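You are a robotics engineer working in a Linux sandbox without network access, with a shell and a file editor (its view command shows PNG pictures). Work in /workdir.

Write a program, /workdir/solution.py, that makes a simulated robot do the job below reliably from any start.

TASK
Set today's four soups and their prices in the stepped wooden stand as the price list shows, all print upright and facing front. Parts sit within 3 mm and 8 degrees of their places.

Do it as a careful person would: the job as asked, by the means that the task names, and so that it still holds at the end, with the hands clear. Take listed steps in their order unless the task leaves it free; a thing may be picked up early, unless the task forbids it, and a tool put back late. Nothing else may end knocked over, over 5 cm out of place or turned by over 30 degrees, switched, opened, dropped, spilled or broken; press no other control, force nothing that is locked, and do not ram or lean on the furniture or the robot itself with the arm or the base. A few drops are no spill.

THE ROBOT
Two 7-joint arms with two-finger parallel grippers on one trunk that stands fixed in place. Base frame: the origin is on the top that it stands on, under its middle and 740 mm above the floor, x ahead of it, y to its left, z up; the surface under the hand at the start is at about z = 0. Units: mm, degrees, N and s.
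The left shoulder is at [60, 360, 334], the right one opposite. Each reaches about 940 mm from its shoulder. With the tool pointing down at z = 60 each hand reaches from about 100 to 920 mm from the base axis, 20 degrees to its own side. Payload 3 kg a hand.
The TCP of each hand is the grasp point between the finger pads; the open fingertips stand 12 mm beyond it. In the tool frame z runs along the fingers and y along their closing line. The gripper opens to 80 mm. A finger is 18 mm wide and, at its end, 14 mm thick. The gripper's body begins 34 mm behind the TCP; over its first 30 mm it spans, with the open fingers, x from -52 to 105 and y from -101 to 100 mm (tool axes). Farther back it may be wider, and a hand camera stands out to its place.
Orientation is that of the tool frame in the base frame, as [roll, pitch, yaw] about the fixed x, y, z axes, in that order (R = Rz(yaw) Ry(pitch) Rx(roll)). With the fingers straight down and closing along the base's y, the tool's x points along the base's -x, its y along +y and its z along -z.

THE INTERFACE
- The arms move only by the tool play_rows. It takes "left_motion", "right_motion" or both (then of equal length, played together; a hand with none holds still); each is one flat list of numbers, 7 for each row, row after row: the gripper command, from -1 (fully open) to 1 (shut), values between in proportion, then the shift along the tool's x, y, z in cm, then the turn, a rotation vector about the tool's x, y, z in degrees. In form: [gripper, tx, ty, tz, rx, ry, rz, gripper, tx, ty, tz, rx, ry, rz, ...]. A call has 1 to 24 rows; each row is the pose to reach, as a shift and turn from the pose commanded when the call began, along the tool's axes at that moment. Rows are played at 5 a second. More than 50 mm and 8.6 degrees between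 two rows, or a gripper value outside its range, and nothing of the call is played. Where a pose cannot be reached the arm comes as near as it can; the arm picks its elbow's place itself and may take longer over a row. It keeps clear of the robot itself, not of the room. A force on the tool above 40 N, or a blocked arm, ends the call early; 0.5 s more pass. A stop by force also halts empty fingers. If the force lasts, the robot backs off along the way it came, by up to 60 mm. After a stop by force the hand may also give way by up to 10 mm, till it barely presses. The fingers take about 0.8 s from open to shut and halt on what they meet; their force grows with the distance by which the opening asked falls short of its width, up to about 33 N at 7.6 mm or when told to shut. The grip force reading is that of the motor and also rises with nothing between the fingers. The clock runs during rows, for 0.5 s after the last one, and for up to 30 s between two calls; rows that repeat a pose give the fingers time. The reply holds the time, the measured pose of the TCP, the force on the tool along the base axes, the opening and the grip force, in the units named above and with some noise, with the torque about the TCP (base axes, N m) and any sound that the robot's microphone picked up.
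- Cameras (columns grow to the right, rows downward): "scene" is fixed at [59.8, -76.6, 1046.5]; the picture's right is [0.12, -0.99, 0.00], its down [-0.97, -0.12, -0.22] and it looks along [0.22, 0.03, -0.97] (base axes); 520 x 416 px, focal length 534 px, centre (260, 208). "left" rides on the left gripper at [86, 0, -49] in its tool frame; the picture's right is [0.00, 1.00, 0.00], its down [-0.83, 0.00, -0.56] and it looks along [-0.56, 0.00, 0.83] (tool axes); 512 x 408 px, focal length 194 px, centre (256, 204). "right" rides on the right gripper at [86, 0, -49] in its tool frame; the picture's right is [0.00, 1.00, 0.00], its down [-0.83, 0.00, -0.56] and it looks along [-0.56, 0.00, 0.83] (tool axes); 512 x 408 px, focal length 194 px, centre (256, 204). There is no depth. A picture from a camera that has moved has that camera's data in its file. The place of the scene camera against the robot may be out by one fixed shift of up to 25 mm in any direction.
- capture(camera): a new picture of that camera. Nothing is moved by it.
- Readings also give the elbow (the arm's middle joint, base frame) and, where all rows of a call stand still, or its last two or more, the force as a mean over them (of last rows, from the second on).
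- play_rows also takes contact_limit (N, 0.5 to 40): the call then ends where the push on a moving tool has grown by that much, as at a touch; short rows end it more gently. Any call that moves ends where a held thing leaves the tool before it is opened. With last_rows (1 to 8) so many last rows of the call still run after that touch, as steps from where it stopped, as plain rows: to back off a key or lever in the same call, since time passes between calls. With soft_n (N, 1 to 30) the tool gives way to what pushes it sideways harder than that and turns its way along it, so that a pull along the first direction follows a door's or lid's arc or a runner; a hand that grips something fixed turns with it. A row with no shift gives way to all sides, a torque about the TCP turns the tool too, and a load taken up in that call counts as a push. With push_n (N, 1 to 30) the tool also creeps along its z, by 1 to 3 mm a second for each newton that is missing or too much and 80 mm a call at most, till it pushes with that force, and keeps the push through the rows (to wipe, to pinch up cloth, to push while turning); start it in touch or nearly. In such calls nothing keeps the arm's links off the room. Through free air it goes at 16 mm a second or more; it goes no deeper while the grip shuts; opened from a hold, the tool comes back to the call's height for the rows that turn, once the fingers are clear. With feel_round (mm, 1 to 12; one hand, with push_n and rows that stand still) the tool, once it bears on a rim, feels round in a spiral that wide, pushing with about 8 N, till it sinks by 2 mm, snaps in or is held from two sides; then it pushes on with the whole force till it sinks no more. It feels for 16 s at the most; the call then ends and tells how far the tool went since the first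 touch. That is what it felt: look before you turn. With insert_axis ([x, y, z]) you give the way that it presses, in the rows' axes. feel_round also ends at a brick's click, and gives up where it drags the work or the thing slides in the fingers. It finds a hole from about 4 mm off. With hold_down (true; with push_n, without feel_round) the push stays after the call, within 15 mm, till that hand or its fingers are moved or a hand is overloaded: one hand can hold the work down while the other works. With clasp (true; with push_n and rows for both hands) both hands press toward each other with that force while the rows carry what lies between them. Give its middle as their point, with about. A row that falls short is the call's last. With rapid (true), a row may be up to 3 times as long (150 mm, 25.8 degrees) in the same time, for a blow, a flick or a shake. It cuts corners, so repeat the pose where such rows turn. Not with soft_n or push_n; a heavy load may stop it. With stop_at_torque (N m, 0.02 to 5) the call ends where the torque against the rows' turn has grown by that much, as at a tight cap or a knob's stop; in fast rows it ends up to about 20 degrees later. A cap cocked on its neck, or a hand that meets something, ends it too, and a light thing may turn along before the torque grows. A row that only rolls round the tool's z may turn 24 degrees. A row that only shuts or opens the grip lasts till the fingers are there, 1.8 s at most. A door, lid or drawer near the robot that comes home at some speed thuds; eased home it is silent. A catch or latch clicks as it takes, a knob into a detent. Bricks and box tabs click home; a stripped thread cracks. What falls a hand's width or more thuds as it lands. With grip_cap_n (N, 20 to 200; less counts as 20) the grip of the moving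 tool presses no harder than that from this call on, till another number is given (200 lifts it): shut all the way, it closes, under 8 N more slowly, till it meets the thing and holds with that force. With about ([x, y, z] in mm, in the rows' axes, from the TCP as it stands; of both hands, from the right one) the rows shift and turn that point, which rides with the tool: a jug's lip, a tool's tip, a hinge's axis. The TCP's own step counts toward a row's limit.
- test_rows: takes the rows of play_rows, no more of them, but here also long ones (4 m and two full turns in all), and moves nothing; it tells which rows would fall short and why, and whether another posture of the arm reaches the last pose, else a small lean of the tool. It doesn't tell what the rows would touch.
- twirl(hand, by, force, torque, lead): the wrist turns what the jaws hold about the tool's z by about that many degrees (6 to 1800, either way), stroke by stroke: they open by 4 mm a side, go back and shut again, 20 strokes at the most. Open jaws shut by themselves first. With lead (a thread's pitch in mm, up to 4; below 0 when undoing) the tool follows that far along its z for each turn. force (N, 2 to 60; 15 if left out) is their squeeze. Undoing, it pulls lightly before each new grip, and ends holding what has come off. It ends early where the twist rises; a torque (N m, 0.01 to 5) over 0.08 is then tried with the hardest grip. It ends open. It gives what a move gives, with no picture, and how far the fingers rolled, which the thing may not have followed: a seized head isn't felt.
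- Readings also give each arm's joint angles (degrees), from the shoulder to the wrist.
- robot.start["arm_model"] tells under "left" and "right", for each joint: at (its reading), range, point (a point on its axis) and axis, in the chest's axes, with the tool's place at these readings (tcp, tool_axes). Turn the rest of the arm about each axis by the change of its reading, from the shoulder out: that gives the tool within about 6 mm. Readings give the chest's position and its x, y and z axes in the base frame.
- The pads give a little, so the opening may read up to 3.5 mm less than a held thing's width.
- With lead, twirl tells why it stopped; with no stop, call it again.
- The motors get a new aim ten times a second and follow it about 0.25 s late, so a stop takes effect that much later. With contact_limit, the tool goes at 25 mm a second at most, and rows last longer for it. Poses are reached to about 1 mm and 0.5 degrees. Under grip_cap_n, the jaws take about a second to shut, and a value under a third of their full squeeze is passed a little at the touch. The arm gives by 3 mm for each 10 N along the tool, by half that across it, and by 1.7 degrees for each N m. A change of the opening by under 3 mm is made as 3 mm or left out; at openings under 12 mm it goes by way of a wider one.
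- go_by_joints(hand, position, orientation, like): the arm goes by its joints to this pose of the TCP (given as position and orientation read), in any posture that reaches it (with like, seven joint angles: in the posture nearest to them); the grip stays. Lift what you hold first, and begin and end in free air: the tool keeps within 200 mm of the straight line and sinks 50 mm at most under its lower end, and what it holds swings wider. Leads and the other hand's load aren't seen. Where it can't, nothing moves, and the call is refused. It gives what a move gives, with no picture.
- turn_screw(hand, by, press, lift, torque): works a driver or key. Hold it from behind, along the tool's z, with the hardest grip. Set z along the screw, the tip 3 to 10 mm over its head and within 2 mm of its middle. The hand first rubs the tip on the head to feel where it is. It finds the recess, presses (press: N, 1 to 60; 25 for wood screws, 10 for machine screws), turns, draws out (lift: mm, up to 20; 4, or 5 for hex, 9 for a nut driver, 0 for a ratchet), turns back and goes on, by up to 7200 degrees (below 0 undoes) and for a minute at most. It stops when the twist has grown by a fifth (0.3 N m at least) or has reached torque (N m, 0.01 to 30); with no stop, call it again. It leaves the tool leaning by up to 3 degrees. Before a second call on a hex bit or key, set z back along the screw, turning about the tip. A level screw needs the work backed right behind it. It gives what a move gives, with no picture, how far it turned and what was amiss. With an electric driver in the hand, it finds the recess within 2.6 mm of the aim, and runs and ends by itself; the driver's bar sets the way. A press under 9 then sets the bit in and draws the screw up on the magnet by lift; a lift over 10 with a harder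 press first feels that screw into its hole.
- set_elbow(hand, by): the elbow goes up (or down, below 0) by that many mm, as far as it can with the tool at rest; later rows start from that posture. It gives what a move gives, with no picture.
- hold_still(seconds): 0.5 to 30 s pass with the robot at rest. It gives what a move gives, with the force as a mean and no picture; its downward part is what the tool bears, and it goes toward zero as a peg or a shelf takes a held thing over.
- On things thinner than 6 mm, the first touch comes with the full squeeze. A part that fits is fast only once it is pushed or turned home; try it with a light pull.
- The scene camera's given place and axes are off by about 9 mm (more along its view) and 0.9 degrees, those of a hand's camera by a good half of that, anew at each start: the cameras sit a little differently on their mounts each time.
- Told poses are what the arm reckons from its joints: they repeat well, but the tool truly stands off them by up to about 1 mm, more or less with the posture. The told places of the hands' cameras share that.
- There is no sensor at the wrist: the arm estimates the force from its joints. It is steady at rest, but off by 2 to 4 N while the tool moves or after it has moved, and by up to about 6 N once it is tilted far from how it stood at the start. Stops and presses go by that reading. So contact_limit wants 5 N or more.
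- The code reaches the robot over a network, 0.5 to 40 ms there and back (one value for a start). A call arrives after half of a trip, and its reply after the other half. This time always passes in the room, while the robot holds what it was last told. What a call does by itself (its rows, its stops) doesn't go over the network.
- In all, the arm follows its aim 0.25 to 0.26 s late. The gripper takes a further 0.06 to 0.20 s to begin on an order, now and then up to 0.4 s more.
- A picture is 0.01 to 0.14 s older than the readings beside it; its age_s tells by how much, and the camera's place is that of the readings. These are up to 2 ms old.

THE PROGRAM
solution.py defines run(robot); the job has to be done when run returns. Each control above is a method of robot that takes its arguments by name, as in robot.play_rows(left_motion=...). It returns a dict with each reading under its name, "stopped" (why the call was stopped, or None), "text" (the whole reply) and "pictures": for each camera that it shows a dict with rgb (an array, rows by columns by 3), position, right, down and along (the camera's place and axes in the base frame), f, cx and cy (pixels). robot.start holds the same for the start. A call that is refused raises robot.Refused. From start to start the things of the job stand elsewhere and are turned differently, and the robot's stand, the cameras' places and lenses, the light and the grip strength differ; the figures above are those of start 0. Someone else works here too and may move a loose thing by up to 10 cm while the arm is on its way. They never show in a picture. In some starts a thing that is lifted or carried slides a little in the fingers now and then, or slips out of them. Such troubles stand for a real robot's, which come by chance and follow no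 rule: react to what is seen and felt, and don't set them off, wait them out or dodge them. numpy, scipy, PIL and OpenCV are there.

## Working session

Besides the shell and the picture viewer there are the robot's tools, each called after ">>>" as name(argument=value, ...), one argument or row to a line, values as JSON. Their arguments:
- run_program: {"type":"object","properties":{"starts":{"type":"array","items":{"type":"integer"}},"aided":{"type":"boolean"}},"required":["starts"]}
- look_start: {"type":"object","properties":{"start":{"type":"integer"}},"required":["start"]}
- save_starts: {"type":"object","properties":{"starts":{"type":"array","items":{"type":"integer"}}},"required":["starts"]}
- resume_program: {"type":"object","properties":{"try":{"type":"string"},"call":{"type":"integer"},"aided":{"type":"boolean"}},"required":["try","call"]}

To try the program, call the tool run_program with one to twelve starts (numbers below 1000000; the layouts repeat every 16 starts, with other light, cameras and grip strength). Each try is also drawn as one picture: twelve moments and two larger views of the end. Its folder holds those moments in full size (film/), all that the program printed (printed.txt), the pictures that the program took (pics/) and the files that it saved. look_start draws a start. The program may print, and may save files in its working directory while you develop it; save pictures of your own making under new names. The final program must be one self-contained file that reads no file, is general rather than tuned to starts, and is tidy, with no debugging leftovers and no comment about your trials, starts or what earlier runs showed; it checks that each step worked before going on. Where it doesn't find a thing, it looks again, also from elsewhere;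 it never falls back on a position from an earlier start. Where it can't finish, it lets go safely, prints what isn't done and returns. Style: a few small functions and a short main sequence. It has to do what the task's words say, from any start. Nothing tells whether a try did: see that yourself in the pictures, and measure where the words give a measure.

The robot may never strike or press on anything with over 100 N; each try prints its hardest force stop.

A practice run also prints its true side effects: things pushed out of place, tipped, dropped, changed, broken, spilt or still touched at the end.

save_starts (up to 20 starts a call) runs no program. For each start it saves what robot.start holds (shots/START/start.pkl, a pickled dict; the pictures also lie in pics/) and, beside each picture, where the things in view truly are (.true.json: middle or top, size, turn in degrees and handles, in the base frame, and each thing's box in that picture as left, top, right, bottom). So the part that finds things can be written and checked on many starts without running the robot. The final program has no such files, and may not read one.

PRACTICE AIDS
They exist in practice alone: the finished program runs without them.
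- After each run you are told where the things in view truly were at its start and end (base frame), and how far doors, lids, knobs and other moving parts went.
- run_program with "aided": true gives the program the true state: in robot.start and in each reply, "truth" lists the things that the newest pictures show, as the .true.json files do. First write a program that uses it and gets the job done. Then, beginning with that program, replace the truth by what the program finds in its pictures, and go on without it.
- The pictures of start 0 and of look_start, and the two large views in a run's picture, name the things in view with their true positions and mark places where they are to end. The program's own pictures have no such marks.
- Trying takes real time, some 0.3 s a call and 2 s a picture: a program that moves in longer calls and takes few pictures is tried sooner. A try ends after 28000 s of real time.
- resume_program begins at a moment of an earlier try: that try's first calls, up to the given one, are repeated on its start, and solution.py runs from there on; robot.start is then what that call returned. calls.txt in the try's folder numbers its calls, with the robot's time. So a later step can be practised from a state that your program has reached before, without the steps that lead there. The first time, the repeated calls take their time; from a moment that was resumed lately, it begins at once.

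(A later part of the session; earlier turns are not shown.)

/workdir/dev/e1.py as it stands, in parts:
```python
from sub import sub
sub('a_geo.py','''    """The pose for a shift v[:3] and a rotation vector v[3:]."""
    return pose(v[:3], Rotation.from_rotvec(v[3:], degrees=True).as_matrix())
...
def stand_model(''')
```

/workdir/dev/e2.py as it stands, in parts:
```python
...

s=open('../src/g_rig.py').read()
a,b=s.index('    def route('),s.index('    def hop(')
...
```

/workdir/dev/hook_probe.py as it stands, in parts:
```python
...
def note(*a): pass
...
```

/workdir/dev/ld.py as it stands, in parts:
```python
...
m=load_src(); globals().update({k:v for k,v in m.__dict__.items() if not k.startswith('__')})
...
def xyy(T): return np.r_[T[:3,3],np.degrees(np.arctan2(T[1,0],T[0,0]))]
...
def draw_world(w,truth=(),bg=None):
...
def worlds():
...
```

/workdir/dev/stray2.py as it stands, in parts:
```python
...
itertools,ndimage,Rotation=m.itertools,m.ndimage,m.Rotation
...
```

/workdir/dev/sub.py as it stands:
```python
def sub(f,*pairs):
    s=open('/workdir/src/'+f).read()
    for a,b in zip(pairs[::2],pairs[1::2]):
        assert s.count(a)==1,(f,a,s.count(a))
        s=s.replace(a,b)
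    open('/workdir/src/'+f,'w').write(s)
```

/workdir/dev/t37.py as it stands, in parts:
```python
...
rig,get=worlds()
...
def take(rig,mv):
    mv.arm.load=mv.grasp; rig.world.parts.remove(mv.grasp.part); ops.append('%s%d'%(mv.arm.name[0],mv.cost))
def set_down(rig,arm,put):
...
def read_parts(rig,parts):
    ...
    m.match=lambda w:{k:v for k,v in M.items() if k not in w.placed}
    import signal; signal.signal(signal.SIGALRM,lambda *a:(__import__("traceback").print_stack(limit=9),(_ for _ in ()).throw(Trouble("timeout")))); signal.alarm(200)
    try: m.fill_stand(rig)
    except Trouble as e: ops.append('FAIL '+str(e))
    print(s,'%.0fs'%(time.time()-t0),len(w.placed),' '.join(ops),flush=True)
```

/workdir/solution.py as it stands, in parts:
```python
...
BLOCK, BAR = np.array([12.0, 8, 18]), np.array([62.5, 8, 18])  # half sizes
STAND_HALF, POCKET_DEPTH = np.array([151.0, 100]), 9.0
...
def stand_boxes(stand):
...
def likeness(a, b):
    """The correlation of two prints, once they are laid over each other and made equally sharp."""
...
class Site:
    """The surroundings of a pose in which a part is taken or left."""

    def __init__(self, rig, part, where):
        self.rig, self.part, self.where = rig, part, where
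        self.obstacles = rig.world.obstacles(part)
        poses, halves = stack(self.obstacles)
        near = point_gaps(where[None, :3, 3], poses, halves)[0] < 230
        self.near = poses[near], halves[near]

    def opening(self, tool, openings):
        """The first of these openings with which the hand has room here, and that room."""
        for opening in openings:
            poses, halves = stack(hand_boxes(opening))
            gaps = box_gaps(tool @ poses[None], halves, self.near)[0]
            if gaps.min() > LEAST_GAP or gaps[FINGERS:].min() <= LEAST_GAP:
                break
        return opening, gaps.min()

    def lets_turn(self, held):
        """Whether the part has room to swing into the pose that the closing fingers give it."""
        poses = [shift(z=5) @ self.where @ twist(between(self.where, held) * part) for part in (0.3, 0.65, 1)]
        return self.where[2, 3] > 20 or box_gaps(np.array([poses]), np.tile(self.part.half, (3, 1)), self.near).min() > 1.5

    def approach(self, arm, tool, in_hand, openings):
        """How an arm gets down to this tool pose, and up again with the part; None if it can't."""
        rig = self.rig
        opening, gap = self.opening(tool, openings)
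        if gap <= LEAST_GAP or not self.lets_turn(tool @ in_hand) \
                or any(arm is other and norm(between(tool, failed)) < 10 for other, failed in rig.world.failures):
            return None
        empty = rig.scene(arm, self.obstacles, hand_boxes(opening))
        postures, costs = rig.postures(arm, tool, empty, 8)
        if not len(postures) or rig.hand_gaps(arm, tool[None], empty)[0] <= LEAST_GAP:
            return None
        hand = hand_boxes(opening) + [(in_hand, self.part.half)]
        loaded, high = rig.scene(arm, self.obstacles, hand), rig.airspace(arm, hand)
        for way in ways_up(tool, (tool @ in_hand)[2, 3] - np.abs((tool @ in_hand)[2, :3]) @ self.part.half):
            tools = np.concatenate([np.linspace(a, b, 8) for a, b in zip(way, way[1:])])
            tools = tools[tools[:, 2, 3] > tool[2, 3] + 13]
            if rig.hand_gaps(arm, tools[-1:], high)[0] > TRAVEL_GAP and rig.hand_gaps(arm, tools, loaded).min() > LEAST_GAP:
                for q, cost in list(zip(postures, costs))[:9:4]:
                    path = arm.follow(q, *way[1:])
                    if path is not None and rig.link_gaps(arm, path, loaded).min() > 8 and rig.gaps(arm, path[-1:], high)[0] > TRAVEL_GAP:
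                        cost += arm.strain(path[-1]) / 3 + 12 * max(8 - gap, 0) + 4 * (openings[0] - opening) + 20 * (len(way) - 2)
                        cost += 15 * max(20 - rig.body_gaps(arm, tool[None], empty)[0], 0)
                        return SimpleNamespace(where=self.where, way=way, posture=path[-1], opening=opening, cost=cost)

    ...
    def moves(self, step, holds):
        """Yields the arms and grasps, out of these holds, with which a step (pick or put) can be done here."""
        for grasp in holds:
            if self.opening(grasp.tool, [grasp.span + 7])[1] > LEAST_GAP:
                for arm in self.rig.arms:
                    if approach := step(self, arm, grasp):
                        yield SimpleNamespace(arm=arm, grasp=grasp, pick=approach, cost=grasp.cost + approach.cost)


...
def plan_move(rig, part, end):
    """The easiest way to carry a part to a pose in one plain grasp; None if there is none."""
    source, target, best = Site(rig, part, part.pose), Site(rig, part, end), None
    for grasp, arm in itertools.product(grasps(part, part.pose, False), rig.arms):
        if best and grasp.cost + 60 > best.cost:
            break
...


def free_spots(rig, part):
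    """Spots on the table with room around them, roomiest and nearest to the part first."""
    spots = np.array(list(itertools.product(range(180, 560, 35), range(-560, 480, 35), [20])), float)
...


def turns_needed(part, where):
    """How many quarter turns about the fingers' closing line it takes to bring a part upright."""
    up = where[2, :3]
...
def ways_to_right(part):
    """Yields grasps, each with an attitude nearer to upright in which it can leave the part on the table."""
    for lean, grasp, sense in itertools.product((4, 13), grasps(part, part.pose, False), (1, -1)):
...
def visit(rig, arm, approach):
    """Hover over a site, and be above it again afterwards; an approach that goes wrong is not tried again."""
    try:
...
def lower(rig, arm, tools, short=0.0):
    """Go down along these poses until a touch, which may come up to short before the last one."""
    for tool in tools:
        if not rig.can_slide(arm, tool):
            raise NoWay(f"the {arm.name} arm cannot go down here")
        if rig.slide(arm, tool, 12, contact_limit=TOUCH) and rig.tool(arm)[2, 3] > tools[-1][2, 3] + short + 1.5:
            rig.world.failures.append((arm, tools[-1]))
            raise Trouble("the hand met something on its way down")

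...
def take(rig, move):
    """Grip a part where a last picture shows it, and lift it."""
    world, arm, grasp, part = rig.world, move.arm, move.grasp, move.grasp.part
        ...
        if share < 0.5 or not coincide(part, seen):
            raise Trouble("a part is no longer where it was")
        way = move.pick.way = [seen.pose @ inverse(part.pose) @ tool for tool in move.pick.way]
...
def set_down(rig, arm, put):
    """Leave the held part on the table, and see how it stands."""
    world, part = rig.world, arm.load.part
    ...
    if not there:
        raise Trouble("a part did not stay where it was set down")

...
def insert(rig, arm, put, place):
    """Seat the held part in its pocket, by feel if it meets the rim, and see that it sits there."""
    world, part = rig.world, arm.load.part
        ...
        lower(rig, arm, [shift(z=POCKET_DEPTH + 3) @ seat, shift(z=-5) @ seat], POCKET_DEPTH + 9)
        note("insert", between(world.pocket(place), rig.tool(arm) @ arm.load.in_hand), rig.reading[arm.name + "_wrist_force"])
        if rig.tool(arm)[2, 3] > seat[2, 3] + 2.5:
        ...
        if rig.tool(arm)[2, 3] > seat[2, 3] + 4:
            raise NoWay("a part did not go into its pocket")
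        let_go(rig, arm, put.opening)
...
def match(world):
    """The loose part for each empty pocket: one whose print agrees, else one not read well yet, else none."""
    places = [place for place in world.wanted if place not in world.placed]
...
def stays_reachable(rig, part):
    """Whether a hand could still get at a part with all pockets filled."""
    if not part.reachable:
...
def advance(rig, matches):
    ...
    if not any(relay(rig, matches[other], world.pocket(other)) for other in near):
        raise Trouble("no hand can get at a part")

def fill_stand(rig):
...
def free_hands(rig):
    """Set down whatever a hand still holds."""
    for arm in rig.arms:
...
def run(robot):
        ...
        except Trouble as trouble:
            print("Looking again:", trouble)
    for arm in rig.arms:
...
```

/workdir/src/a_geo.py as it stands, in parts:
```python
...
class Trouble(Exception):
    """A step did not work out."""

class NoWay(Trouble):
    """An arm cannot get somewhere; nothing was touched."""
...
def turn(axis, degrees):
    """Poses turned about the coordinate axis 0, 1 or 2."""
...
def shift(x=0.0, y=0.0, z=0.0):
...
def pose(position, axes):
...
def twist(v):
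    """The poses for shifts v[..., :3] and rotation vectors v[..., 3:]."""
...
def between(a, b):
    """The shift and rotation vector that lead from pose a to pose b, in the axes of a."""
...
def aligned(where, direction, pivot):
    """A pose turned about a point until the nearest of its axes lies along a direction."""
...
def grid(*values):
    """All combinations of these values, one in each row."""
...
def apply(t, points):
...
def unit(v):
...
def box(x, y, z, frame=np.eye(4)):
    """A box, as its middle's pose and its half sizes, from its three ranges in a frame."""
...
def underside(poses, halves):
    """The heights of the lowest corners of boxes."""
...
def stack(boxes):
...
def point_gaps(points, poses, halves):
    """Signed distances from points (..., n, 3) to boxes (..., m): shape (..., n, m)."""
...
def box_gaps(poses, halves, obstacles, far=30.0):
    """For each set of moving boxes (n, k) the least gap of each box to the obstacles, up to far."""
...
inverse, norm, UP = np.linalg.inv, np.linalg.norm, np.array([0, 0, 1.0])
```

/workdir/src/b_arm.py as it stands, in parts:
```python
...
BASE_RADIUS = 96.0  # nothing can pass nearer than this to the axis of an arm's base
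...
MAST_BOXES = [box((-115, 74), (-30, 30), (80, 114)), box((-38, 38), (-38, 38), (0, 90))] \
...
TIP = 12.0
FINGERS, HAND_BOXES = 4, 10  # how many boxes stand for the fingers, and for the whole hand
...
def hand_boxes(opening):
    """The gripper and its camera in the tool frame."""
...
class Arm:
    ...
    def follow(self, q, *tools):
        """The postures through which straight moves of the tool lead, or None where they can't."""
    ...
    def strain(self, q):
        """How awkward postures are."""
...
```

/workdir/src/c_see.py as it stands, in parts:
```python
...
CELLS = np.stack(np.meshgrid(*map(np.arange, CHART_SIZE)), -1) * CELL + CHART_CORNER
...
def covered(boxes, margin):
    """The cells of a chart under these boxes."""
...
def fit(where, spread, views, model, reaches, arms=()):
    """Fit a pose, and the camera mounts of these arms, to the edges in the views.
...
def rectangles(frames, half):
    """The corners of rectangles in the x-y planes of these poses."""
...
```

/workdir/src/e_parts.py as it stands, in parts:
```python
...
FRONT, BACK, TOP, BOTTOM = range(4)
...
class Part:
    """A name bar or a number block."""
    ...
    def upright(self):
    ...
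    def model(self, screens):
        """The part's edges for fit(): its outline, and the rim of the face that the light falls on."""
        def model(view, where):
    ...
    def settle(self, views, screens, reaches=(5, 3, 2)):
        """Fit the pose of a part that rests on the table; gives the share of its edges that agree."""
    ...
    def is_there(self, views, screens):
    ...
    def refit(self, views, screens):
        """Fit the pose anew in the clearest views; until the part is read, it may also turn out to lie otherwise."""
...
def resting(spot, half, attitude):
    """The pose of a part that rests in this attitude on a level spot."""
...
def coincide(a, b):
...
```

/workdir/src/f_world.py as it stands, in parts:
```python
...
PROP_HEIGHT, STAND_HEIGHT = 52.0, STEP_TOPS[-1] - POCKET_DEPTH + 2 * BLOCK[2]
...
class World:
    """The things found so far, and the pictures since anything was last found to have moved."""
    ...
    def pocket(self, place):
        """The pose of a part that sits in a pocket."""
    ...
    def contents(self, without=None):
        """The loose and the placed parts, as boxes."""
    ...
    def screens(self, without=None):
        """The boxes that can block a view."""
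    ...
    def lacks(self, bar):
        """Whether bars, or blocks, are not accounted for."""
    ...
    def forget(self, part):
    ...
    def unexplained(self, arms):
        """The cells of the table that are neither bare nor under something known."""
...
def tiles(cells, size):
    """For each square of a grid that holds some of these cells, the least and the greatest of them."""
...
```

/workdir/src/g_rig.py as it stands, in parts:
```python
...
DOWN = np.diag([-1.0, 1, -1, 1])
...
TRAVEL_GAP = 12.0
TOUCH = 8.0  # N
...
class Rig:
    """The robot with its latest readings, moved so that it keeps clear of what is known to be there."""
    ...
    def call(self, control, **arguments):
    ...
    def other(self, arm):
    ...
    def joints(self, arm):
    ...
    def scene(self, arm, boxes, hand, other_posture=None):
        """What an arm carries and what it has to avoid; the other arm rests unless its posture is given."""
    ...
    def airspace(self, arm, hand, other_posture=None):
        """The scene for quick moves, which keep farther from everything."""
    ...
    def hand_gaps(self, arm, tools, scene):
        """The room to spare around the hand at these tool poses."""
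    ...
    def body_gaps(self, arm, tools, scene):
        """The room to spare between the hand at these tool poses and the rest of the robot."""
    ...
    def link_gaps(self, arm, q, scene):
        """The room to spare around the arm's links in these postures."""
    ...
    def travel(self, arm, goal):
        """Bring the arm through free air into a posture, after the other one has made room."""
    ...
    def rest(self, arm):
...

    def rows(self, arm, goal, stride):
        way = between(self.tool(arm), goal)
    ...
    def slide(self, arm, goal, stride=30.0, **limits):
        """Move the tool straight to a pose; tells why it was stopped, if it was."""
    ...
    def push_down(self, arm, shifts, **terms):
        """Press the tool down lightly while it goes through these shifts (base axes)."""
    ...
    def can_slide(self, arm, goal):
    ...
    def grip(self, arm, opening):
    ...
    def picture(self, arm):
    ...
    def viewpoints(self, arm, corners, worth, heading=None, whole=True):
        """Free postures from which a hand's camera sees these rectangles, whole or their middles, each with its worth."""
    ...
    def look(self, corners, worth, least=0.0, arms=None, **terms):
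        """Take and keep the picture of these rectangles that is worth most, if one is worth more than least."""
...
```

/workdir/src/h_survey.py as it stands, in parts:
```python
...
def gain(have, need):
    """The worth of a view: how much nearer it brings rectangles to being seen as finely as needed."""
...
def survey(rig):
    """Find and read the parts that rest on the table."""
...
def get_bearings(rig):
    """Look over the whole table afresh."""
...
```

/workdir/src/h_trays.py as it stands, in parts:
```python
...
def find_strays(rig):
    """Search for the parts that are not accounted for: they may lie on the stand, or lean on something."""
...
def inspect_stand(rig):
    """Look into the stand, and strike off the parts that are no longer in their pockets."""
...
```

```bash
cd /workdir/src; cat > i_plan.py <<'EOF'


# ------------------------------------------------------------------ choosing how to move a part

LEAST_GAP = 2.5
CARRY_HEIGHT = STAND_HEIGHT + TRAVEL_GAP + 4  # of a part's underside
PALM = stack(hand_boxes(0)[FINGERS:])
PAD = grid((-6, 0, 6), [0], (-8, -3, 2, 7, 10.5))  # points between the pads
TILTS, ROLLS = (0, 12, -12, 24, -24, 35, -35, 48, -48, 58, -58), (0, 11, -11, 20, -20)
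BLOCK_OFFSETS, BAR_OFFSETS = (0, 7, -7), (0, 25, -25, 42, -42, 55, -55)


def hold(part, cost, tool, where, width, span, attitude):
    """A grasp: the fingers pass the part at an opening of span, and hold it at width or more in the pose where."""
    return SimpleNamespace(part=part, cost=cost, tool=tool, in_hand=inverse(tool) @ where, width=width, span=span,
                           attitude=pose((0, 0, 0), attitude[:3, :3]))


def grasps(part, where):
    """Yields the ways to hold a part squarely that rests in this pose, easiest first."""
    up = np.abs(where[2, :3]).argmax()
    offsets = (0,) if up == part.half.argmax() else BAR_OFFSETS if part.bar else BLOCK_OFFSETS
    options = itertools.product([axis for axis in range(3) if axis != up and part.half[axis] < 30], (0, 180), TILTS, (8, 1), offsets)
    for cost, across, flip, tilt, depth, offset in sorted(
            (40 * (across != 1) + 2 * abs(tilt) + 8 * (8 - depth) + 2 * abs(offset), across, flip, tilt, depth, offset)
            for across, flip, tilt, depth, offset in options):
        side, width = unit(where[:3, across] * (1, 1, 0)), 2 * part.half[across]
        level = pose(where[:3, 3], np.c_[np.cross(side, -UP), side, -UP]) @ turn(2, flip)
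        tips = np.abs(turn(1, tilt)[2, :3]) @ (9, 0, TIP) + LEAST_GAP + 0.2
        tool = level @ shift(offset, 0, -max(part.half[up] - depth, tips - part.half[up])) @ turn(1, tilt)
        grasp = hold(part, cost, tool, where, width, width, where)
        if abs(tilt) < 20 or box_gaps(grasp.in_hand[None, None], part.half[None], PALM) > LEAST_GAP:
            yield grasp


def rough_grasps(site):
    """Yields grasps that may close askew and let a part turn between the pads; they get it out of a tight place or a slant."""
    part, where = site.part, site.where
    yaw, roll, tilt, rise, offset = grid(np.arange(0, 360, 7.5), ROLLS, TILTS, range(0, 21, 5), BAR_OFFSETS if part.bar else BLOCK_OFFSETS).T
    x, y, _ = where[:3, np.abs(where[2, :3]).argmin()]
    tools = pose(where[:3, 3], DOWN[:3, :3]) @ turn(2, yaw - np.degrees(np.arctan2(y, x))) @ turn(0, roll)
    tools[:, :3, 3] += offset[:, None] * (where[:3, 0] if part.bar else tools[:, :3, 0]) - rise[:, None] * tools[:, :3, 2]
    tools = tools @ turn(1, tilt)
    closing, covered_pad = np.abs(tools[:, :3, 1] @ where[:3, :3]), (np.abs(apply(inverse(where) @ tools, PAD)) < part.half).all(2).sum(1)
    along = closing[:, 0] * part.bar
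    slants = np.degrees(np.arccos(np.minimum(closing.max(1), 1)))
    spans = (2 * closing @ part.half - along * (2 * part.half[0] - 22)) / np.sqrt(np.maximum(1 - along ** 2, 0.1)) + 0.35 * np.abs(roll)
    costs = 2 * np.abs(tilt) + 12 * np.abs(roll) + 3 * slants + 15 * np.maximum(10 - covered_pad, 0) + np.abs(offset) + spans
    order = [i for i in np.argsort(costs) if covered_pad[i] > 4 and along[i] < closing[i, 1:].max() + (not part.bar) and spans[i] < 62]
    obstacles = [np.r_[near, [own]] for near, own in zip(site.near, part.box)]
    for batch in np.array_split(order, 100):
        for i in batch[box_gaps(tools[batch, None] @ PALM[0], PALM[1], obstacles, LEAST_GAP + 1).min(1) > LEAST_GAP]:
            held = aligned(where, tools[i, :3, 1], tools[i, :3, 3]) if part.bar or slants[i] < 25 else where
            grasp = hold(part, costs[i], tools[i], held, 2 * part.half.min(), spans[i], aligned(held, UP, UP))
            yield grasp if clears_table(grasp) else hold(part, costs[i], tools[i], held, grasp.width, grasp.span, held)


def clears_table(grasp):
    """Whether the hand stays off the table when it sets the part down in the grasp's attitude."""
    poses, halves = stack(hand_boxes(grasp.width))
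    return underside(resting(shift(), grasp.part.half, grasp.attitude) @ inverse(grasp.in_hand) @ poses, halves).min() > LEAST_GAP


def ways_up(tool, height):
    """Lines of tool poses that raise a part from this height for carrying: straight up, or out from under something."""
    top = max(CARRY_HEIGHT - height, 45)
    yield [tool, shift(z=top) @ tool]
    for x, y in 50 * turn(2, np.arange(0, 360, 45))[:, :2, 0]:
        yield [shift(*step) @ tool for step in ((0, 0, 0), (0, 0, 27), (x, y, 36), (x, y, top))]


class Site:
    """The surroundings of a pose in which a part is taken or left."""

    def __init__(self, rig, part, where):
        self.rig, self.part, self.where = rig, part, where
        self.obstacles = rig.world.obstacles(part)
        poses, halves = stack(self.obstacles + rig.arms[0].foot_boxes + rig.arms[1].foot_boxes)
        near = point_gaps(where[None, :3, 3], poses, halves)[0] < 230
        self.near, self.bases = (poses[near], halves[near]), np.concatenate([arm.base_balls[:, :3] for arm in rig.arms])

    def opening(self, tool, openings):
        """The first of these openings with which the hand has room here, and that room."""
        for opening in openings:
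            poses, halves = stack(hand_boxes(round(opening)))
            gaps = np.minimum(box_gaps(tool @ poses[None], halves, self.near)[0], point_gaps(self.bases, tool @ poses, halves).min(0) - BASE_RADIUS)
            if gaps.min() > LEAST_GAP or gaps[FINGERS:].min() <= LEAST_GAP:
                break
        return round(opening), gaps.min()

    def lets_turn(self, held):
        """Whether the part has room to swing into the pose that the closing fingers give it."""
        poses = shift(z=5) @ self.where @ twist(np.outer((0, 0.3, 0.65, 1), between(self.where, held)))
        halves = np.tile(self.part.half, (len(poses), 1))
        gaps = np.array([box_gaps(poses[None], halves, self.near)[0], point_gaps(self.bases, poses, halves).min(0) - BASE_RADIUS - 9])
        return (gaps > np.minimum(gaps[:, :1] - 1.5, 1.5)).all()

    def approach(self, arm, tool, in_hand, openings):
        """How an arm gets down to this tool pose, and up again with the part; None if it can't."""
        rig, load = self.rig, [(in_hand, self.part.half)]
        opening, gap = self.opening(tool, openings)
        if gap <= LEAST_GAP or not self.lets_turn(tool @ in_hand) \
                or any(arm is other and norm(between(tool, failed)) < 10 for other, failed in rig.world.failures):
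            return None
        empty = rig.scene(arm, self.obstacles, hand_boxes(opening))
        postures, costs = rig.postures(arm, tool, empty, 8)
        if not len(postures) or rig.hand_gaps(arm, tool[None], empty)[0] <= LEAST_GAP:
            return None
        alone, high = rig.scene(arm, self.obstacles, load), rig.airspace(arm, hand_boxes(opening) + load)
        for way in ways_up(tool, underside(tool @ in_hand, self.part.half)):
            tools = np.concatenate([np.linspace(a, b, 8) for a, b in zip(way, way[1:])])
            tools = np.r_[[shift(z=13) @ tool], tools[tools[:, 2, 3] > tool[2, 3] + 13]]
            if rig.hand_gaps(arm, tools[-1:], high)[0] <= TRAVEL_GAP or rig.hand_gaps(arm, tools, empty).min() <= LEAST_GAP:
                continue
            gaps = rig.hand_gaps(arm, tools, alone)
            for q, cost in list(zip(postures, costs))[:9:4] if gaps.min() > np.clip(gaps[0] - 1.5, -3.5, LEAST_GAP) else ():
                path = arm.follow(q, *way[1:])
                if path is not None and rig.link_gaps(arm, path, empty).min() > 8 and rig.gaps(arm, path[-1:], high)[0] > TRAVEL_GAP:
                    cost += arm.strain(path[-1]) / 3 + 12 * max(8 - gap, 0) + 4 * (openings[0] - opening) + 20 * (len(way) - 2)
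                    cost += 15 * max(12 - rig.body_gaps(arm, tool[None], empty)[0], 0)
                    return SimpleNamespace(where=self.where, way=way, posture=path[-1], opening=opening, cost=cost)

    def pick(self, arm, grasp):
        return self.approach(arm, grasp.tool, grasp.in_hand, grasp.span + np.array([16, 11, 7]))

    def put(self, arm, grasp):
        return self.approach(arm, self.where @ inverse(grasp.in_hand), grasp.in_hand, [grasp.span + 8])

    def moves(self, step, holds):
        """Yields the arms and grasps, out of these holds, with which a step (pick or put) can be done here."""
        for grasp in holds:
            if self.opening(grasp.tool, [grasp.span + 7])[1] > LEAST_GAP:
                for arm in self.rig.arms:
                    if approach := step(self, arm, grasp):
                        yield SimpleNamespace(arm=arm, grasp=grasp, pick=approach, cost=grasp.cost + approach.cost)


def first(items, count=None):
    return next(iter(items), None) if count is None else list(itertools.islice(items, count))


def plan_move(rig, part, end):
    """The easiest way to carry a part to a pose in one plain grasp; None if there is none."""
    source, target, best = Site(rig, part, part.pose), Site(rig, part, end), None
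    for grasp, arm in itertools.product(grasps(part, part.pose), rig.arms):
        if best and grasp.cost + 60 > best.cost:
            break
        if source.opening(grasp.tool, [grasp.span + 7])[1] > LEAST_GAP:
            put = target.put(arm, grasp)
            pick = put and source.pick(arm, grasp)
            if pick and not (best and best.cost < grasp.cost + pick.cost + put.cost):
                best = SimpleNamespace(arm=arm, grasp=grasp, pick=pick, put=put, cost=grasp.cost + pick.cost + put.cost)
    return best


def free_spots(rig, part):
    """Spots on the table with room around them, roomiest and nearest to the part first."""
    spots = grid(range(180, 560, 35), range(-560, 480, 35), [20])
    bases = [box((-160, BASE_RADIUS), (-104, 104), (0, 250), shift(*arm.shoulder[:2])) for arm in rig.arms]
    poses, halves = stack(rig.world.obstacles(part)[1:] + bases)
    tall = 2 * poses[:, 2, 3] - underside(poses, halves) > PROP_HEIGHT + 3
    room = (point_gaps(spots, poses, halves) - np.where(tall, 70, 25)).min(1) - part.half[0]
    costs = norm(spots - part.pose[:3, 3], axis=1) - 8 * np.minimum(room, 50)
    return [shift(*spots[i, :2]) for i in np.argsort(costs) if room[i] > -20 * part.bar]


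def turns_needed(part, where):
    """How many quarter turns about the fingers' closing line it takes to bring a part upright."""
    up = where[2, :3]
    return (1, 2 if part.bar else 1, 0 if up[2] > 0 else 2)[np.abs(up).argmax()]


def ways_to_right(part):
    """Yields grasps, each with an attitude nearer to upright in which it can leave the part on the table."""
    for lean, grasp, sense in itertools.product((4, 13), grasps(part, part.pose), (1, -1)):
        tipped = copy.copy(grasp)
        tipped.attitude = grasp.attitude @ turn(np.abs(grasp.in_hand[1, :3]).argmax(), sense * (90 - lean * (not part.bar)))
        if turns_needed(part, tipped.attitude) < turns_needed(part, part.pose) and clears_table(tipped):
            yield tipped


def plan_relay(site, holds, suits):
    """A way to take a part from its site with one of these holds, to a free spot that suits; None if there is none."""
    rig, part = site.rig, site.part
    moves = sorted(first(site.moves(Site.pick, holds), 8), key=lambda move: move.cost)
    for spot in free_spots(rig, part)[:60] if moves else ():
        options = []
        for yaw, move in itertools.product(range(0, 360, 60), moves):
            target = Site(rig, part, resting(spot @ turn(2, yaw), part.half, move.grasp.attitude))
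            if put := target.put(move.arm, move.grasp):
                options.append((move.cost + put.cost, target, put, move))
        for _, target, put, move in sorted(options, key=lambda option: option[0]):
            if suits(target):
                move.put = put
                return move
EOF
cat > j_handle.py <<'EOF'


# ------------------------------------------------------------------ handling

@contextlib.contextmanager
def visit(rig, arm, approach):
    """Hover over a site, and be above it again afterwards; an approach that goes wrong is not tried again."""
    planned = approach.way[0]
    try:
        rig.travel(arm, approach.posture)
        try:
            yield
        finally:
            for tool in approach.way[1:]:
                if tool[2, 3] > rig.tool(arm)[2, 3] + 3:
                    rig.slide(arm, tool, 15)
    except (NoWay, Misfit):
        rig.world.failures.append((arm, planned))
        raise


def lower(rig, arm, tools, short=0.0):
    """Go down along these poses until a touch, which may come up to short before the last one."""
    for tool in tools:
        if not rig.can_slide(arm, tool):
            raise NoWay(f"the {arm.name} arm cannot go down here")
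        if rig.slide(arm, tool, 12, contact_limit=TOUCH) and rig.tool(arm)[2, 3] > tools[-1][2, 3] + short + 1.5:
            raise Misfit("the hand met something on its way down")


def let_go(rig, arm, opening):
    arm.load = None
    rig.grip(arm, opening)


def take(rig, move):
    """Grip a part where a last picture shows it, and lift it."""
    world, arm, grasp, part = rig.world, move.arm, move.grasp, move.grasp.part
    rig.grip(arm, move.pick.opening)
    with visit(rig, arm, move.pick):
        seen = copy.copy(part)
        if part in world.parts and not part.stray:
            share = seen.settle([rig.picture(arm)], world.screens(part))
            note("take", share, between(part.pose, seen.pose)[[0, 1, 5]], rig.joints(arm).round())
            if share < 0.45 or not coincide(part.pose, seen.pose):
                raise Misfit("a part is no longer where it was")
        way = move.pick.way = [seen.pose @ inverse(part.pose) @ tool for tool in move.pick.way]
        lower(rig, arm, way[-2::-1])
        miss = between(rig.tool(arm), way[0])
        rig.grip(arm, 0)
        note("gripped", arm.opening, grasp.width, grasp.span, miss)
        part.handled, world.views = True, []
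        if not grasp.width - 4 < arm.opening < grasp.span + 6 or rig.slide(arm, shift(z=15) @ way[0], contact_limit=2.5 * TOUCH):
            rig.grip(arm, move.pick.opening)
            raise Misfit("the fingers did not get a part free")
        grasp.in_hand = twist(miss * (1, 0, 1, 0, 1, 0)) @ grasp.in_hand
        arm.load, part.stray, part.reachable = grasp, False, False
        part.sharp *= part.upright
        world.forget(part)


def set_down(rig, arm, put):
    """Leave the held part on the table, and see how it stands."""
    world, part = rig.world, arm.load.part
    with visit(rig, arm, put):
        lower(rig, arm, put.way[-2:0:-1] + [shift(z=-8) @ put.way[0]], 24)
        note("set", between(put.way[0], rig.tool(arm))[:3])
        let_go(rig, arm, put.opening)
    part.pose = resting(shift(*put.where[:2, 3]), part.half, pose((0, 0, 0), aligned(put.where, UP, UP)[:3, :3]))
    world.parts.append(part)
    world.views = []
    above = shift(*part.pose[:2, 3], 2 * part.pose[2, 3] + 2)
    rig.look(rectangles(above, (part.half[0] + 15,) * 2)[None], gain([0], 1.1), arms=[arm])
    there = part.is_there(world.views, world.screens(part))
    part.refit(world.views, world.screens(part))
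    note("stands", there, between(put.where, part.pose))
    if not there:
        raise Trouble("a part did not stay where it was set down")
    read_parts(rig, [part])


def look_at_stand(rig, arm):
    """Take a picture from where the hand is, and correct the stand's place by it."""
    world, view = rig.world, rig.picture(arm)
    stand, share = fit(world.stand, [3, 3, 0, 0, 0, 1], [view], stand_model(world.contents()), [3, 2])
    note("aim", share, between(world.stand, stand)[[0, 1, 5]])
    if share > 0.6:
        world.stand = stand
    return view


def sits_askew(world, view, place):
    """Whether a picture clearly shows a part raised or tilted in its pocket."""
    part = world.placed[place]
    guesses = [world.pocket(place) @ shift(z=4.5 * abs(tilt)) @ turn(1, tilt * (4 if part.bar else 20)) for tilt in (0, 1, -1)]
    fits = [fit(guess, [2, 1, 3, 1, 4, 1], [view], part.model(world.screens(part)), [3, 2, 2]) for guess in guesses]
    seen, share = max(fits, key=lambda found: found[1] + 0.15 * (found is fits[0]))
    note("seated", *[np.r_[f[1] * 100, between(world.pocket(place), f[0])[[0, 2, 4]]] for f in fits])
    miss = np.abs(between(world.pocket(place), seen))
    return share > 0.6 and (miss[4] > 2.2 if part.bar else miss[2] > 5 and miss[4] > 12)


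def insert(rig, arm, put, place):
    """Seat the held part in its pocket, by feel if it meets the rim, and see that it sits there."""
    world, grasp = rig.world, arm.load

    def seat(height=0.0):
        return shift(z=height) @ world.pocket(place) @ inverse(grasp.in_hand)

    def height():
        return rig.tool(arm)[2, 3] - seat()[2, 3]

    with visit(rig, arm, put):
        look_at_stand(rig, arm)
        put.way = [seat() @ inverse(put.way[0]) @ tool for tool in put.way]
        lower(rig, arm, put.way[-2:0:-1] + [seat(POCKET_DEPTH + 5)])
        look_at_stand(rig, arm)
        lower(rig, arm, [seat(POCKET_DEPTH + 3), seat(-5)], POCKET_DEPTH + 9)
        note("insert", between(world.pocket(place), rig.tool(arm) @ grasp.in_hand), rig.reading[arm.name + "_wrist_force"])
        if height() > 2.5:
            rig.push_down(arm, np.zeros((4, 3)), feel_round=4)
            note("felt", between(world.pocket(place), rig.tool(arm) @ grasp.in_hand), str(rig.reading["stopped"])[:80])
        if grasp.part.bar:
            rig.push_down(arm, np.outer((0, 1.3, 2.5, 2.5, 1.3, 0, -1.3, -2.5, -2.5, -1.3, 0, 0), world.stand[:3, 0]))
            note("wiggled", between(world.pocket(place), rig.tool(arm) @ grasp.in_hand), str(rig.reading["stopped"])[:80])
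        if height() > 4:
            raise NoWay("a part did not go into its pocket")
        let_go(rig, arm, put.opening)
        world.placed[place] = grasp.part
    if sits_askew(world, look_at_stand(rig, arm), place):
        world.forget(grasp.part)
        raise Trouble("a part does not sit in its pocket")
    world.failures = []


def free_hands(rig):
    """Set down whatever a hand still holds."""
    for arm in rig.arms:
        for spot, yaw in itertools.product(free_spots(rig, arm.load.part) if arm.load else (), range(0, 360, 60)):
            if grasp := arm.load:
                if put := Site(rig, grasp.part, resting(spot @ turn(2, yaw), grasp.part.half, grasp.attitude)).put(arm, grasp):
                    with contextlib.suppress(NoWay):
                        set_down(rig, arm, put)
        if arm.load:
            raise Trouble("there is no room to set a part down")
EOF
cat > k_job.py <<'EOF'


# ------------------------------------------------------------------ the job

READABLE = 0.55  # pixels a millimetre
PATIENCE = 14  # rounds without progress


def agreement(wanted, part):
    """Above 0 where a part is seen to stand upright and to bear this print."""
    if wanted is None or not (part.upright and part.sharp[BOTTOM] and part.sharp[FRONT] > READABLE):
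        return -0.01
    return likeness(wanted, part.print) - (0.8 if part.bar else 0.976)


def match(world):
    """The loose part for each empty pocket: one whose print agrees, else one not read well yet, else none."""
    places = [place for place in world.wanted if place not in world.placed]
    scores = np.c_[np.full((len(places), len(world.parts)), -9.0), np.full((len(places),) * 2, -1.0)]
    for (row, place), (column, part) in itertools.product(enumerate(places), enumerate(world.parts)):
        if part.bar == (place[1] == 0):
            score = agreement(world.wanted[place], part)
            scores[row, column] = score + 2 if score > 0 else score if part.sharp[FRONT] < 0.7 else -9
    return {places[row]: world.parts[column] for row, column in zip(*linear_sum_assignment(scores, maximize=True))
            if column < len(world.parts)}


def stays_reachable(rig, part):
    """Whether a hand could still get at a part with all pockets filled."""
    if not part.reachable:
        full = copy.copy(rig)
        full.world = copy.copy(rig.world)
        full.world.parts = []
        full.world.placed = {place: Part(BLOCK if place[1] else BAR, None) for place in rig.world.wanted}
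        part.reachable = bool(first(Site(full, part, part.pose).moves(Site.pick, grasps(part, part.pose))))
    return part.reachable


def relay(rig, part, end=None):
    """Set a part down in the open; if it is bound for a pose, nearer to upright and where it can be read and taken on."""
    site = Site(rig, part, part.pose)
    onward = [] if end is None else first(Site(rig, part, end).moves(Site.put, grasps(part, end)), 4)

    def suits(target):
        if end is None or turns_needed(part, target.where):
            return True
        front = rectangles(target.where @ part.faces[FRONT], part.half[::2])[None]
        return (not onward or any(target.put(move.arm, move.grasp) for move in onward)) and (
            part.sharp[FRONT] > 0.7 or any(value > 0.6 for arm in rig.arms for value, _ in rig.viewpoints(arm, front, gain([0], 1))))

    kinds = [ways_to_right(part), grasps(part, part.pose)] * (not part.stray) + [rough_grasps(site)]
    if move := first(filter(None, (plan_relay(site, holds, suits) for holds in kinds))):
        note("relay", move.arm.name, part.pose[:3, 3], part.pose[2, :3], move.put.where[:3, 3], move.cost, move.put.cost)
        take(rig, move)
        set_down(rig, move.arm, move.put)
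    return move


def make_room(rig, where, parts):
    """Move the nearest of these parts, or of the placed ones, away from a pose that no hand gets to."""
    for place, part in rig.world.placed.items():
        part.pose = rig.world.pocket(place)
    gaps = {part: point_gaps((where[:3, 3] + 60 * UP)[None], *stack([part.box]))[0, 0] for part in [*parts, *rig.world.placed.values()]}
    if not any(relay(rig, part) for part in sorted(gaps, key=gaps.get)[:8] if gaps[part] < 170):
        raise Trouble("no hand can get at a part")


def clear_strays(rig):
    """Bring a fallen part onto the open table; tells whether there was one."""
    strays = sorted((part for part in rig.world.parts if part.stray), key=lambda part: -part.pose[2, 3])
    if strays and not any(relay(rig, part) for part in strays):
        make_room(rig, strays[0].pose, [part for part in match(rig.world).values() if not part.stray])
    return bool(strays)


def fill_next(rig):
    """Make a move towards filling the stand, from its lowest step up and from the mast outwards; tells if there was one."""
    world, matches = rig.world, match(rig.world)
    lowest = min((place[0] for place in set(world.wanted) - set(world.placed) - set(matches) if world.setbacks < 4), default=9)
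    posts = np.array([(0, 0)] + [arm.shoulder[:2] for arm in rig.arms])
    place = min(matches, key=lambda place: (place[0], norm(world.pocket(place)[:2, 3] - posts, axis=1).min()), default=None)
    if place is None or place[0] > lowest:
        return False
    part, end = matches[place], world.pocket(place)
    if any(other is not part and not stays_reachable(rig, other) and relay(rig, other, world.pocket(its)) for its, other in matches.items()):
        return True
    if move := agreement(world.wanted[place], part) > 0 and plan_move(rig, part, end):
        note("==", place, move.arm.name, part.pose[:2, 3], move.cost, likeness(world.wanted[place], part.print))
        take(rig, move)
        insert(rig, move.arm, move.put, place)
    elif not first(Site(rig, part, end).moves(Site.put, grasps(part, end))):
        make_room(rig, end, [other for other in matches.values() if other is not part])
    elif not relay(rig, part, end):
        make_room(rig, part.pose, [other for other in matches.values() if other is not part])
    return True


def displaced_spares(world):
    """Yields the loose parts that the robot has moved or knocked, each with the pose that it came from."""
    for part in world.parts:
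        kin = [other for other in world.originals if other.bar == part.bar and other not in world.placed.values()]
        original = max(kin, default=part, key=lambda other: (other is part) + agreement(other.print, part)
                       - norm(other.home[:3, 3] - part.pose[:3, 3]) / 1e5)
        distance, angle = norm(between(original.home, part.pose).reshape(2, 3), axis=1)
        if not part.upright or (distance > 25 or angle > 18) and (original.handled or part.handled or distance < 30):
            yield part, original.home


def put_back_next(rig):
    """Make a move towards putting a spare part back; tells whether there was one."""
    for part, home in displaced_spares(rig.world):
        if move := part.upright and part.sharp[BACK] and part.sharp[BOTTOM] and plan_move(rig, part, home):
            note("back", part.pose[:3, 3], home[:3, 3])
            take(rig, move)
            set_down(rig, move.arm, move.put)
        elif not relay(rig, part, home):
            raise Trouble("no hand can get at a spare part")
        return True


def look_around(rig):
    """Find out afresh where everything is."""
    world = rig.world
    world.headroom = 35 * world.lacks(bar=True)
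    if world.setbacks > 1 and len(match(world)) < len(world.wanted) - len(world.placed):
        for part in set(world.parts) - set(match(world).values()):
            part.sharp[:] = 0
    get_bearings(rig)
    if world.placed:
        inspect_stand(rig)
    survey(rig)
    find_strays(rig)
    world.headroom = 0
    world.clutter = [box(*np.transpose(tile), (0, PROP_HEIGHT)) for tile in tiles(world.unexplained(rig.arms), 50)]
    if not any(part.handled for part in world.originals):
        world.originals, world.props = list(world.parts), world.clutter
        for part in world.parts:
            part.home = part.pose


def work(rig):
    """Look around, then move parts as long as all goes well; tells whether the job was found done."""
    world = rig.world
    world.settled = False
    free_hands(rig)
    look_around(rig)
    for moves in range(80):
        full = len(world.placed) == len(world.wanted)
        try:
            if not (clear_strays(rig) or (put_back_next(rig) if full else fill_next(rig))):
                return full and not moves
        except NoWay:
            free_hands(rig)


def run(robot):
    rig, most = Rig(robot, World()), 0
    rig.raise_hands()
    while rig.world.setbacks < PATIENCE:
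        try:
            if work(rig):
                break
        except Trouble as trouble:
            print("Looking again:", trouble)
        rig.world.setbacks = 0 if len(rig.world.placed) > most else rig.world.setbacks + 1
        most = max(most, len(rig.world.placed))
    else:
        empty = [f"step {step + 1} pocket {column + 1}" for step, column in rig.world.wanted if (step, column) not in rig.world.placed]
        print("Not done:", ", ".join(empty) or ("putting the spare parts back" if rig.world.wanted else "reading the price list"))
    with contextlib.suppress(Trouble):
        free_hands(rig)
    for arm in rig.arms:
        with contextlib.suppress(Trouble):
            rig.rest(arm)
EOF
cd ../dev; cat > e3.py <<'EOF'
from sub import sub
sub('a_geo.py','''class NoWay(Trouble):''','''class Misfit(Trouble):
    """A hand found things otherwise than expected."""


class NoWay(Trouble):''')
sub('g_rig.py','''    def rows(self''','''    def raise_hands(self):
        rows = [float(value) for k in range(1, 5) for value in (-1, 2 * k, 0, -4 * k, 0, 0, 0)]
        self.call("play_rows", left_motion=rows, right_motion=rows)

    def rows(self''')
EOF
python e3.py
python - <<'EOF'
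s=open('t37.py').read()
s=s.replace("rig.world.parts.remove(mv.grasp.part)","rig.world.forget(mv.grasp.part)").replace("    try: m.fill_stand(rig)\n","    try:\n        while m.fill_next(rig): pass\n").replace("alarm(200)","alarm(270)")
open('t37.py','w').write(s)
EOF
python -c "
import pickle; s,W=pickle.load(open('worlds.pkl','rb')); print(sorted(W))"
(python t37.py 0 1 2 3 4 5 6 7 > o1.txt 2>&1 &) ; timeout 500 python t37.py 13 8 9 10 11 12 14 15 > o2.txt 2>&1; cut -c1-420 o1.txt o2.txt | tail -24
```

```text
[0, 1, 2, 3, 4, 5, 6, 7, 8, 9, 10, 11, 12, 13, 14, 15]
    return sqrt(add.reduce(s, axis=axis, keepdims=keepdims))
  File "/workdir/dev/t37.py", line 23, in <lambda>
    import signal; signal.signal(signal.SIGALRM,lambda *a:(__import__("traceback").print_stack(limit=9),(_ for _ in ()).throw(Trouble("timeout")))); signal.alarm(270)
1 270s 3 l58>00 l188>04 l191>03 l211>R[ 60 -79][ 215 -140] l19>R[ 215 -140][ 215 -140] l19>R[ 215 -140][ 215 -140] l19>R[ 215 -140][ 215 -140] l19>R[ 215 -140][ 215 -140] l19>R[ 215 -140][ 215 -140] l19>R[ 215 -140][ 215 -140] l19>R[ 215 -140][ 215 -140] l19>R[ 215 -140][ 215 -140] l19>R[ 215 -140][ 215 -140] l19>R[ 215 -140][ 215 -140] l19>R[ 215 -140][ 215 -140] l19>R[ 215 -140][ 215 -140] l19>R[ 215 -140][ 215 -14
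  File "/workdir/src/i_plan.py", line 139, in first
    return next(iter(items), None) if count is None else list(itertools.islice(items, count))
  File "/workdir/src/k_job.py", line 52, in <genexpr>
    if move := first(filter(None, (plan_relay(site, holds, suits) for holds in kinds))):
  File "/workdir/src/i_plan.py", line 185, in plan_relay
    moves = sorted(first(site.moves(Site.pick, holds), 8), key=lambda move: move.cost)
  File "/workdir/src/i_plan.py", line 139, in first
    return next(iter(items), None) if count is None else list(itertools.islice(items, count))
  File "/workdir/src/i_plan.py", line 131, in moves
    for grasp in holds:
  File "/workdir/src/i_plan.py", line 52, in rough_grasps
    for i in batch[box_gaps(tools[batch, None] @ PALM[0], PALM[1], obstacles, LEAST_GAP + 1).min(1) > LEAST_GAP]:
  File "/workdir/src/a_geo.py", line 120, in box_gaps
    crossed = np.where(norm(crossed, axis=2, keepdims=True) > 1e-3, unit(crossed), a[:, :1])
    return sqrt(add.reduce(s, axis=axis, keepdims=keepdims))
  File "/workdir/dev/t37.py", line 23, in <lambda>
    import signal; signal.signal(signal.SIGALRM,lambda *a:(__import__("traceback").print_stack(limit=9),(_ for _ in ()).throw(Trouble("timeout")))); signal.alarm(270)
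13 270s 13 r98>04 r101>R[454 -14][ 460 -140] r58>03 l92>02 l295>00 r167>14 r112>13 r56>R[438  52][ 460 -140] r50>12 r82>11 l224>10 r134>24 r281>23 l91>R[126 -32][ 180 -105] r151>22 l105>20 r109>R[269 276][ 285 -105] r95>23 r109>R[269 276][ 285 -105] r95>23 r109>R[269 276][ 285 -105] r95>23 r109>R[269 276][ 285 -105] r95>23 r109>R[269 276][ 285 -105] r95>23 r109>R[269 276][ 285 -105] r95>23 r109>R[269 276][ 285 -105] 
```

```bash
cd /workdir/dev; pkill -f t37.py; cat > t71.py <<'EOF'
exec(open('t37.py').read().split('for s in map')[0])
w=get(1); print(xyy(w.stand)); 
def why(site,arm,tool,in_hand,op):
    o,gap=site.opening(tool,[op])
    if gap<=LEAST_GAP: return 'gap%.0f'%gap
    empty=rig.scene(arm,site.obstacles,hand_boxes(o)); P,c=rig.postures(arm,tool,empty,8)
    if not len(P): return 'nopost(%d)'%len(arm.postures(tool))
    g=rig.hand_gaps(arm,tool[None],empty)[0]
    if g<=LEAST_GAP: return 'hand%.0f'%g
    return 'ok' if site.approach(arm,tool,in_hand,[op]) else 'way'
w.clutter=[]
p=min(w.parts,key=lambda p:norm(p.pose[:2,3]-(60,-79))); w.placed={k:Part(BLOCK if k[1] else BAR,None) for k in((0,0),(0,4),(0,3))}
for place in ((0,2),):
    end=w.pocket(place); S=Site(rig,p,end); print(place,end[:3,3])
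    print([(mv.arm.name,mv.cost) for mv in first(S.moves(Site.put,grasps(p,end)),6)])
p.pose=shift(215,-140,18)
for yaw in range(0,360,60):
    p.pose=shift(215,-140,18)@turn(2,yaw); p.reachable=False
    print(yaw,m.stays_reachable(rig,p),bool(m.plan_move(rig,p,end)))
w=get(13); w.clutter=[]; print(xyy(w.stand))
for p in w.parts:
    if p.pose[1,3]>150: print(p.bar,xyy(p.pose))
cv2.imwrite('/workdir/pics/t71.png',draw_world(w,bg=np.float32(~covered(stand_boxes(w.stand)+MAST_BOXES+rig.arms[0].foot_boxes+rig.arms[1].foot_boxes,0)&(norm(CELLS-(60,360),axis=2)>96))))
EOF
timeout 300 python t71.py 2>&1 | tail -30 | cut -c1-250
```

```text
[374.61 -98.9    0.   -76.8 ]
(0, 2) [ 306.46 -171.38   31.  ]
[('left', np.float64(34.13294203421772)), ('left', np.float64(34.486407793841536)), ('left', np.float64(75.13847829020315)), ('right', np.float64(141.856063170099)), ('left', np.float64(76.87686511936595)), ('left', np.float64(76.87686511936595))]
0 True True
60 True True
120 True True
180 True True
240 True True
300 True True
[291.84 179.28  -0.    93.63]
True [428.56 367.57  18.    92.14]
True [371.17 469.73  18.    71.66]
True [ 487.07  499.79   18.   -127.55]
True [ 211.04  475.81   18.   -105.01]
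True [284.81 454.92  18.   -89.65]
False [ 143.23  260.36   18.   -157.56]
```

View /workdir/pics/t71.png

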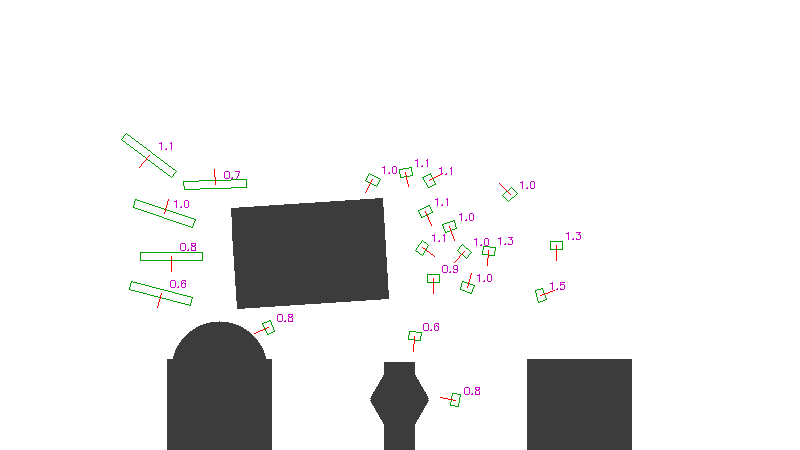

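```bash
cd /workdir/dev; cat > t72.py <<'EOF'
from ld import *
rig,get=worlds(); w=get(13); w.clutter=[]
p=min(w.parts,key=lambda p:norm(p.pose[:2,3]-(143,260))); S=Site(rig,p,p.pose); rnd=np.random.default_rng(0)
def tools(X):
    t=pose(p.pose[:3,3],DOWN[:3,:3])@turn(2,X[:,0])@turn(0,X[:,1]); t[:,:3,3]+=X[:,4:5]*t[:,:3,0]-X[:,3:4]*t[:,:3,2]; return t@turn(1,X[:,2])
P,H=stack(hand_boxes(42)); own=(p.pose[None],p.half[None])
def ev(X,need):
    t=tools(X); cov=(np.abs(apply(inverse(p.pose)@t,PAD))<p.half).all(2).sum(1)
    a=box_gaps(t[:,None]@P,H,S.near); b=point_gaps(S.bases,t[:,None]@P,H).min(1)-96
    c=box_gaps(t[:,None]@PALM[0],PALM[1],own).min(1)
    return np.minimum(np.minimum(a,b).min(1),c)-5*np.maximum(need-cov,0),a,b,cov
for need in (5,3,2):
  for lim in (20,35):
    lo,hi=np.array([0,-lim,-75,0,-20]),np.array([360,lim,75,28,20])
    X=rnd.uniform(lo,hi,(6000,5)); s=ev(X,need)[0]
    for k in range(25):
        X=X[np.argsort(-s)[:60]]; X=np.clip(np.r_[X,X.repeat(15,0)+rnd.normal(size=(900,5))*(8,4,6,2,2)*.9**k],lo,hi); s=ev(X,need)[0]
    i=s.argmax(); _,a,b,cov=ev(X[i:i+1],need); t=tools(X[i:i+1])[0]
    print(need,lim,'gap %.1f'%s[i],X[i].round(),cov,a[0].round(),b[0].round(),[len(rig.postures(arm,t,rig.scene(arm,S.obstacles,hand_boxes(42)),8)[0]) for arm in rig.arms])
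EOF
timeout 400 python t72.py 2>&1 | tail | cut -c1-250
```

```text
5 20 gap -0.5 [250.  20. -23.  26.   5.] [5] [13. 16.  5. 25. -0. 14. 22. 26. -0. 30.] [ 33.  19.  37.  27.  25.  25.  -0.  81. 108.  22.] [26, 0]
5 35 gap 6.2 [254.  30. -31.  27.   7.] [5] [17. 11. 13. 19.  6. 18. 22. 30.  7. 30.] [ 32.  17.  38.  26.  28.  31.   6.  87. 109.  37.] [0, 1]
3 20 gap 1.1 [251.  20. -25.  28.   6.] [3] [14. 19.  5. 27.  1. 15. 22. 28.  1. 30.] [ 33.  18.  38.  27.  26.  26.   1.  82. 108.  25.] [22, 0]
3 35 gap 7.9 [254.  30. -28.  27.  12.] [3] [16. 11. 12. 22.  8. 20. 24. 30.  8. 30.] [ 37.  23.  42.  31.  31.  33.   8.  89. 113.  35.] [0, 0]
2 20 gap 2.2 [251.  20. -20.  27.  12.] [2] [11. 18.  4. 29.  2. 17. 24. 29.  2. 30.] [ 39.  25.  43.  32.  29.  27.   2.  84. 113.  21.] [14, 0]
2 35 gap 8.6 [254.  30. -27.  27.  14.] [2] [16. 12. 12. 23.  9. 21. 24. 30.  9. 30.] [ 38.  24.  43.  32.  32.  34.   9.  90. 114.  35.] [0, 0]
```

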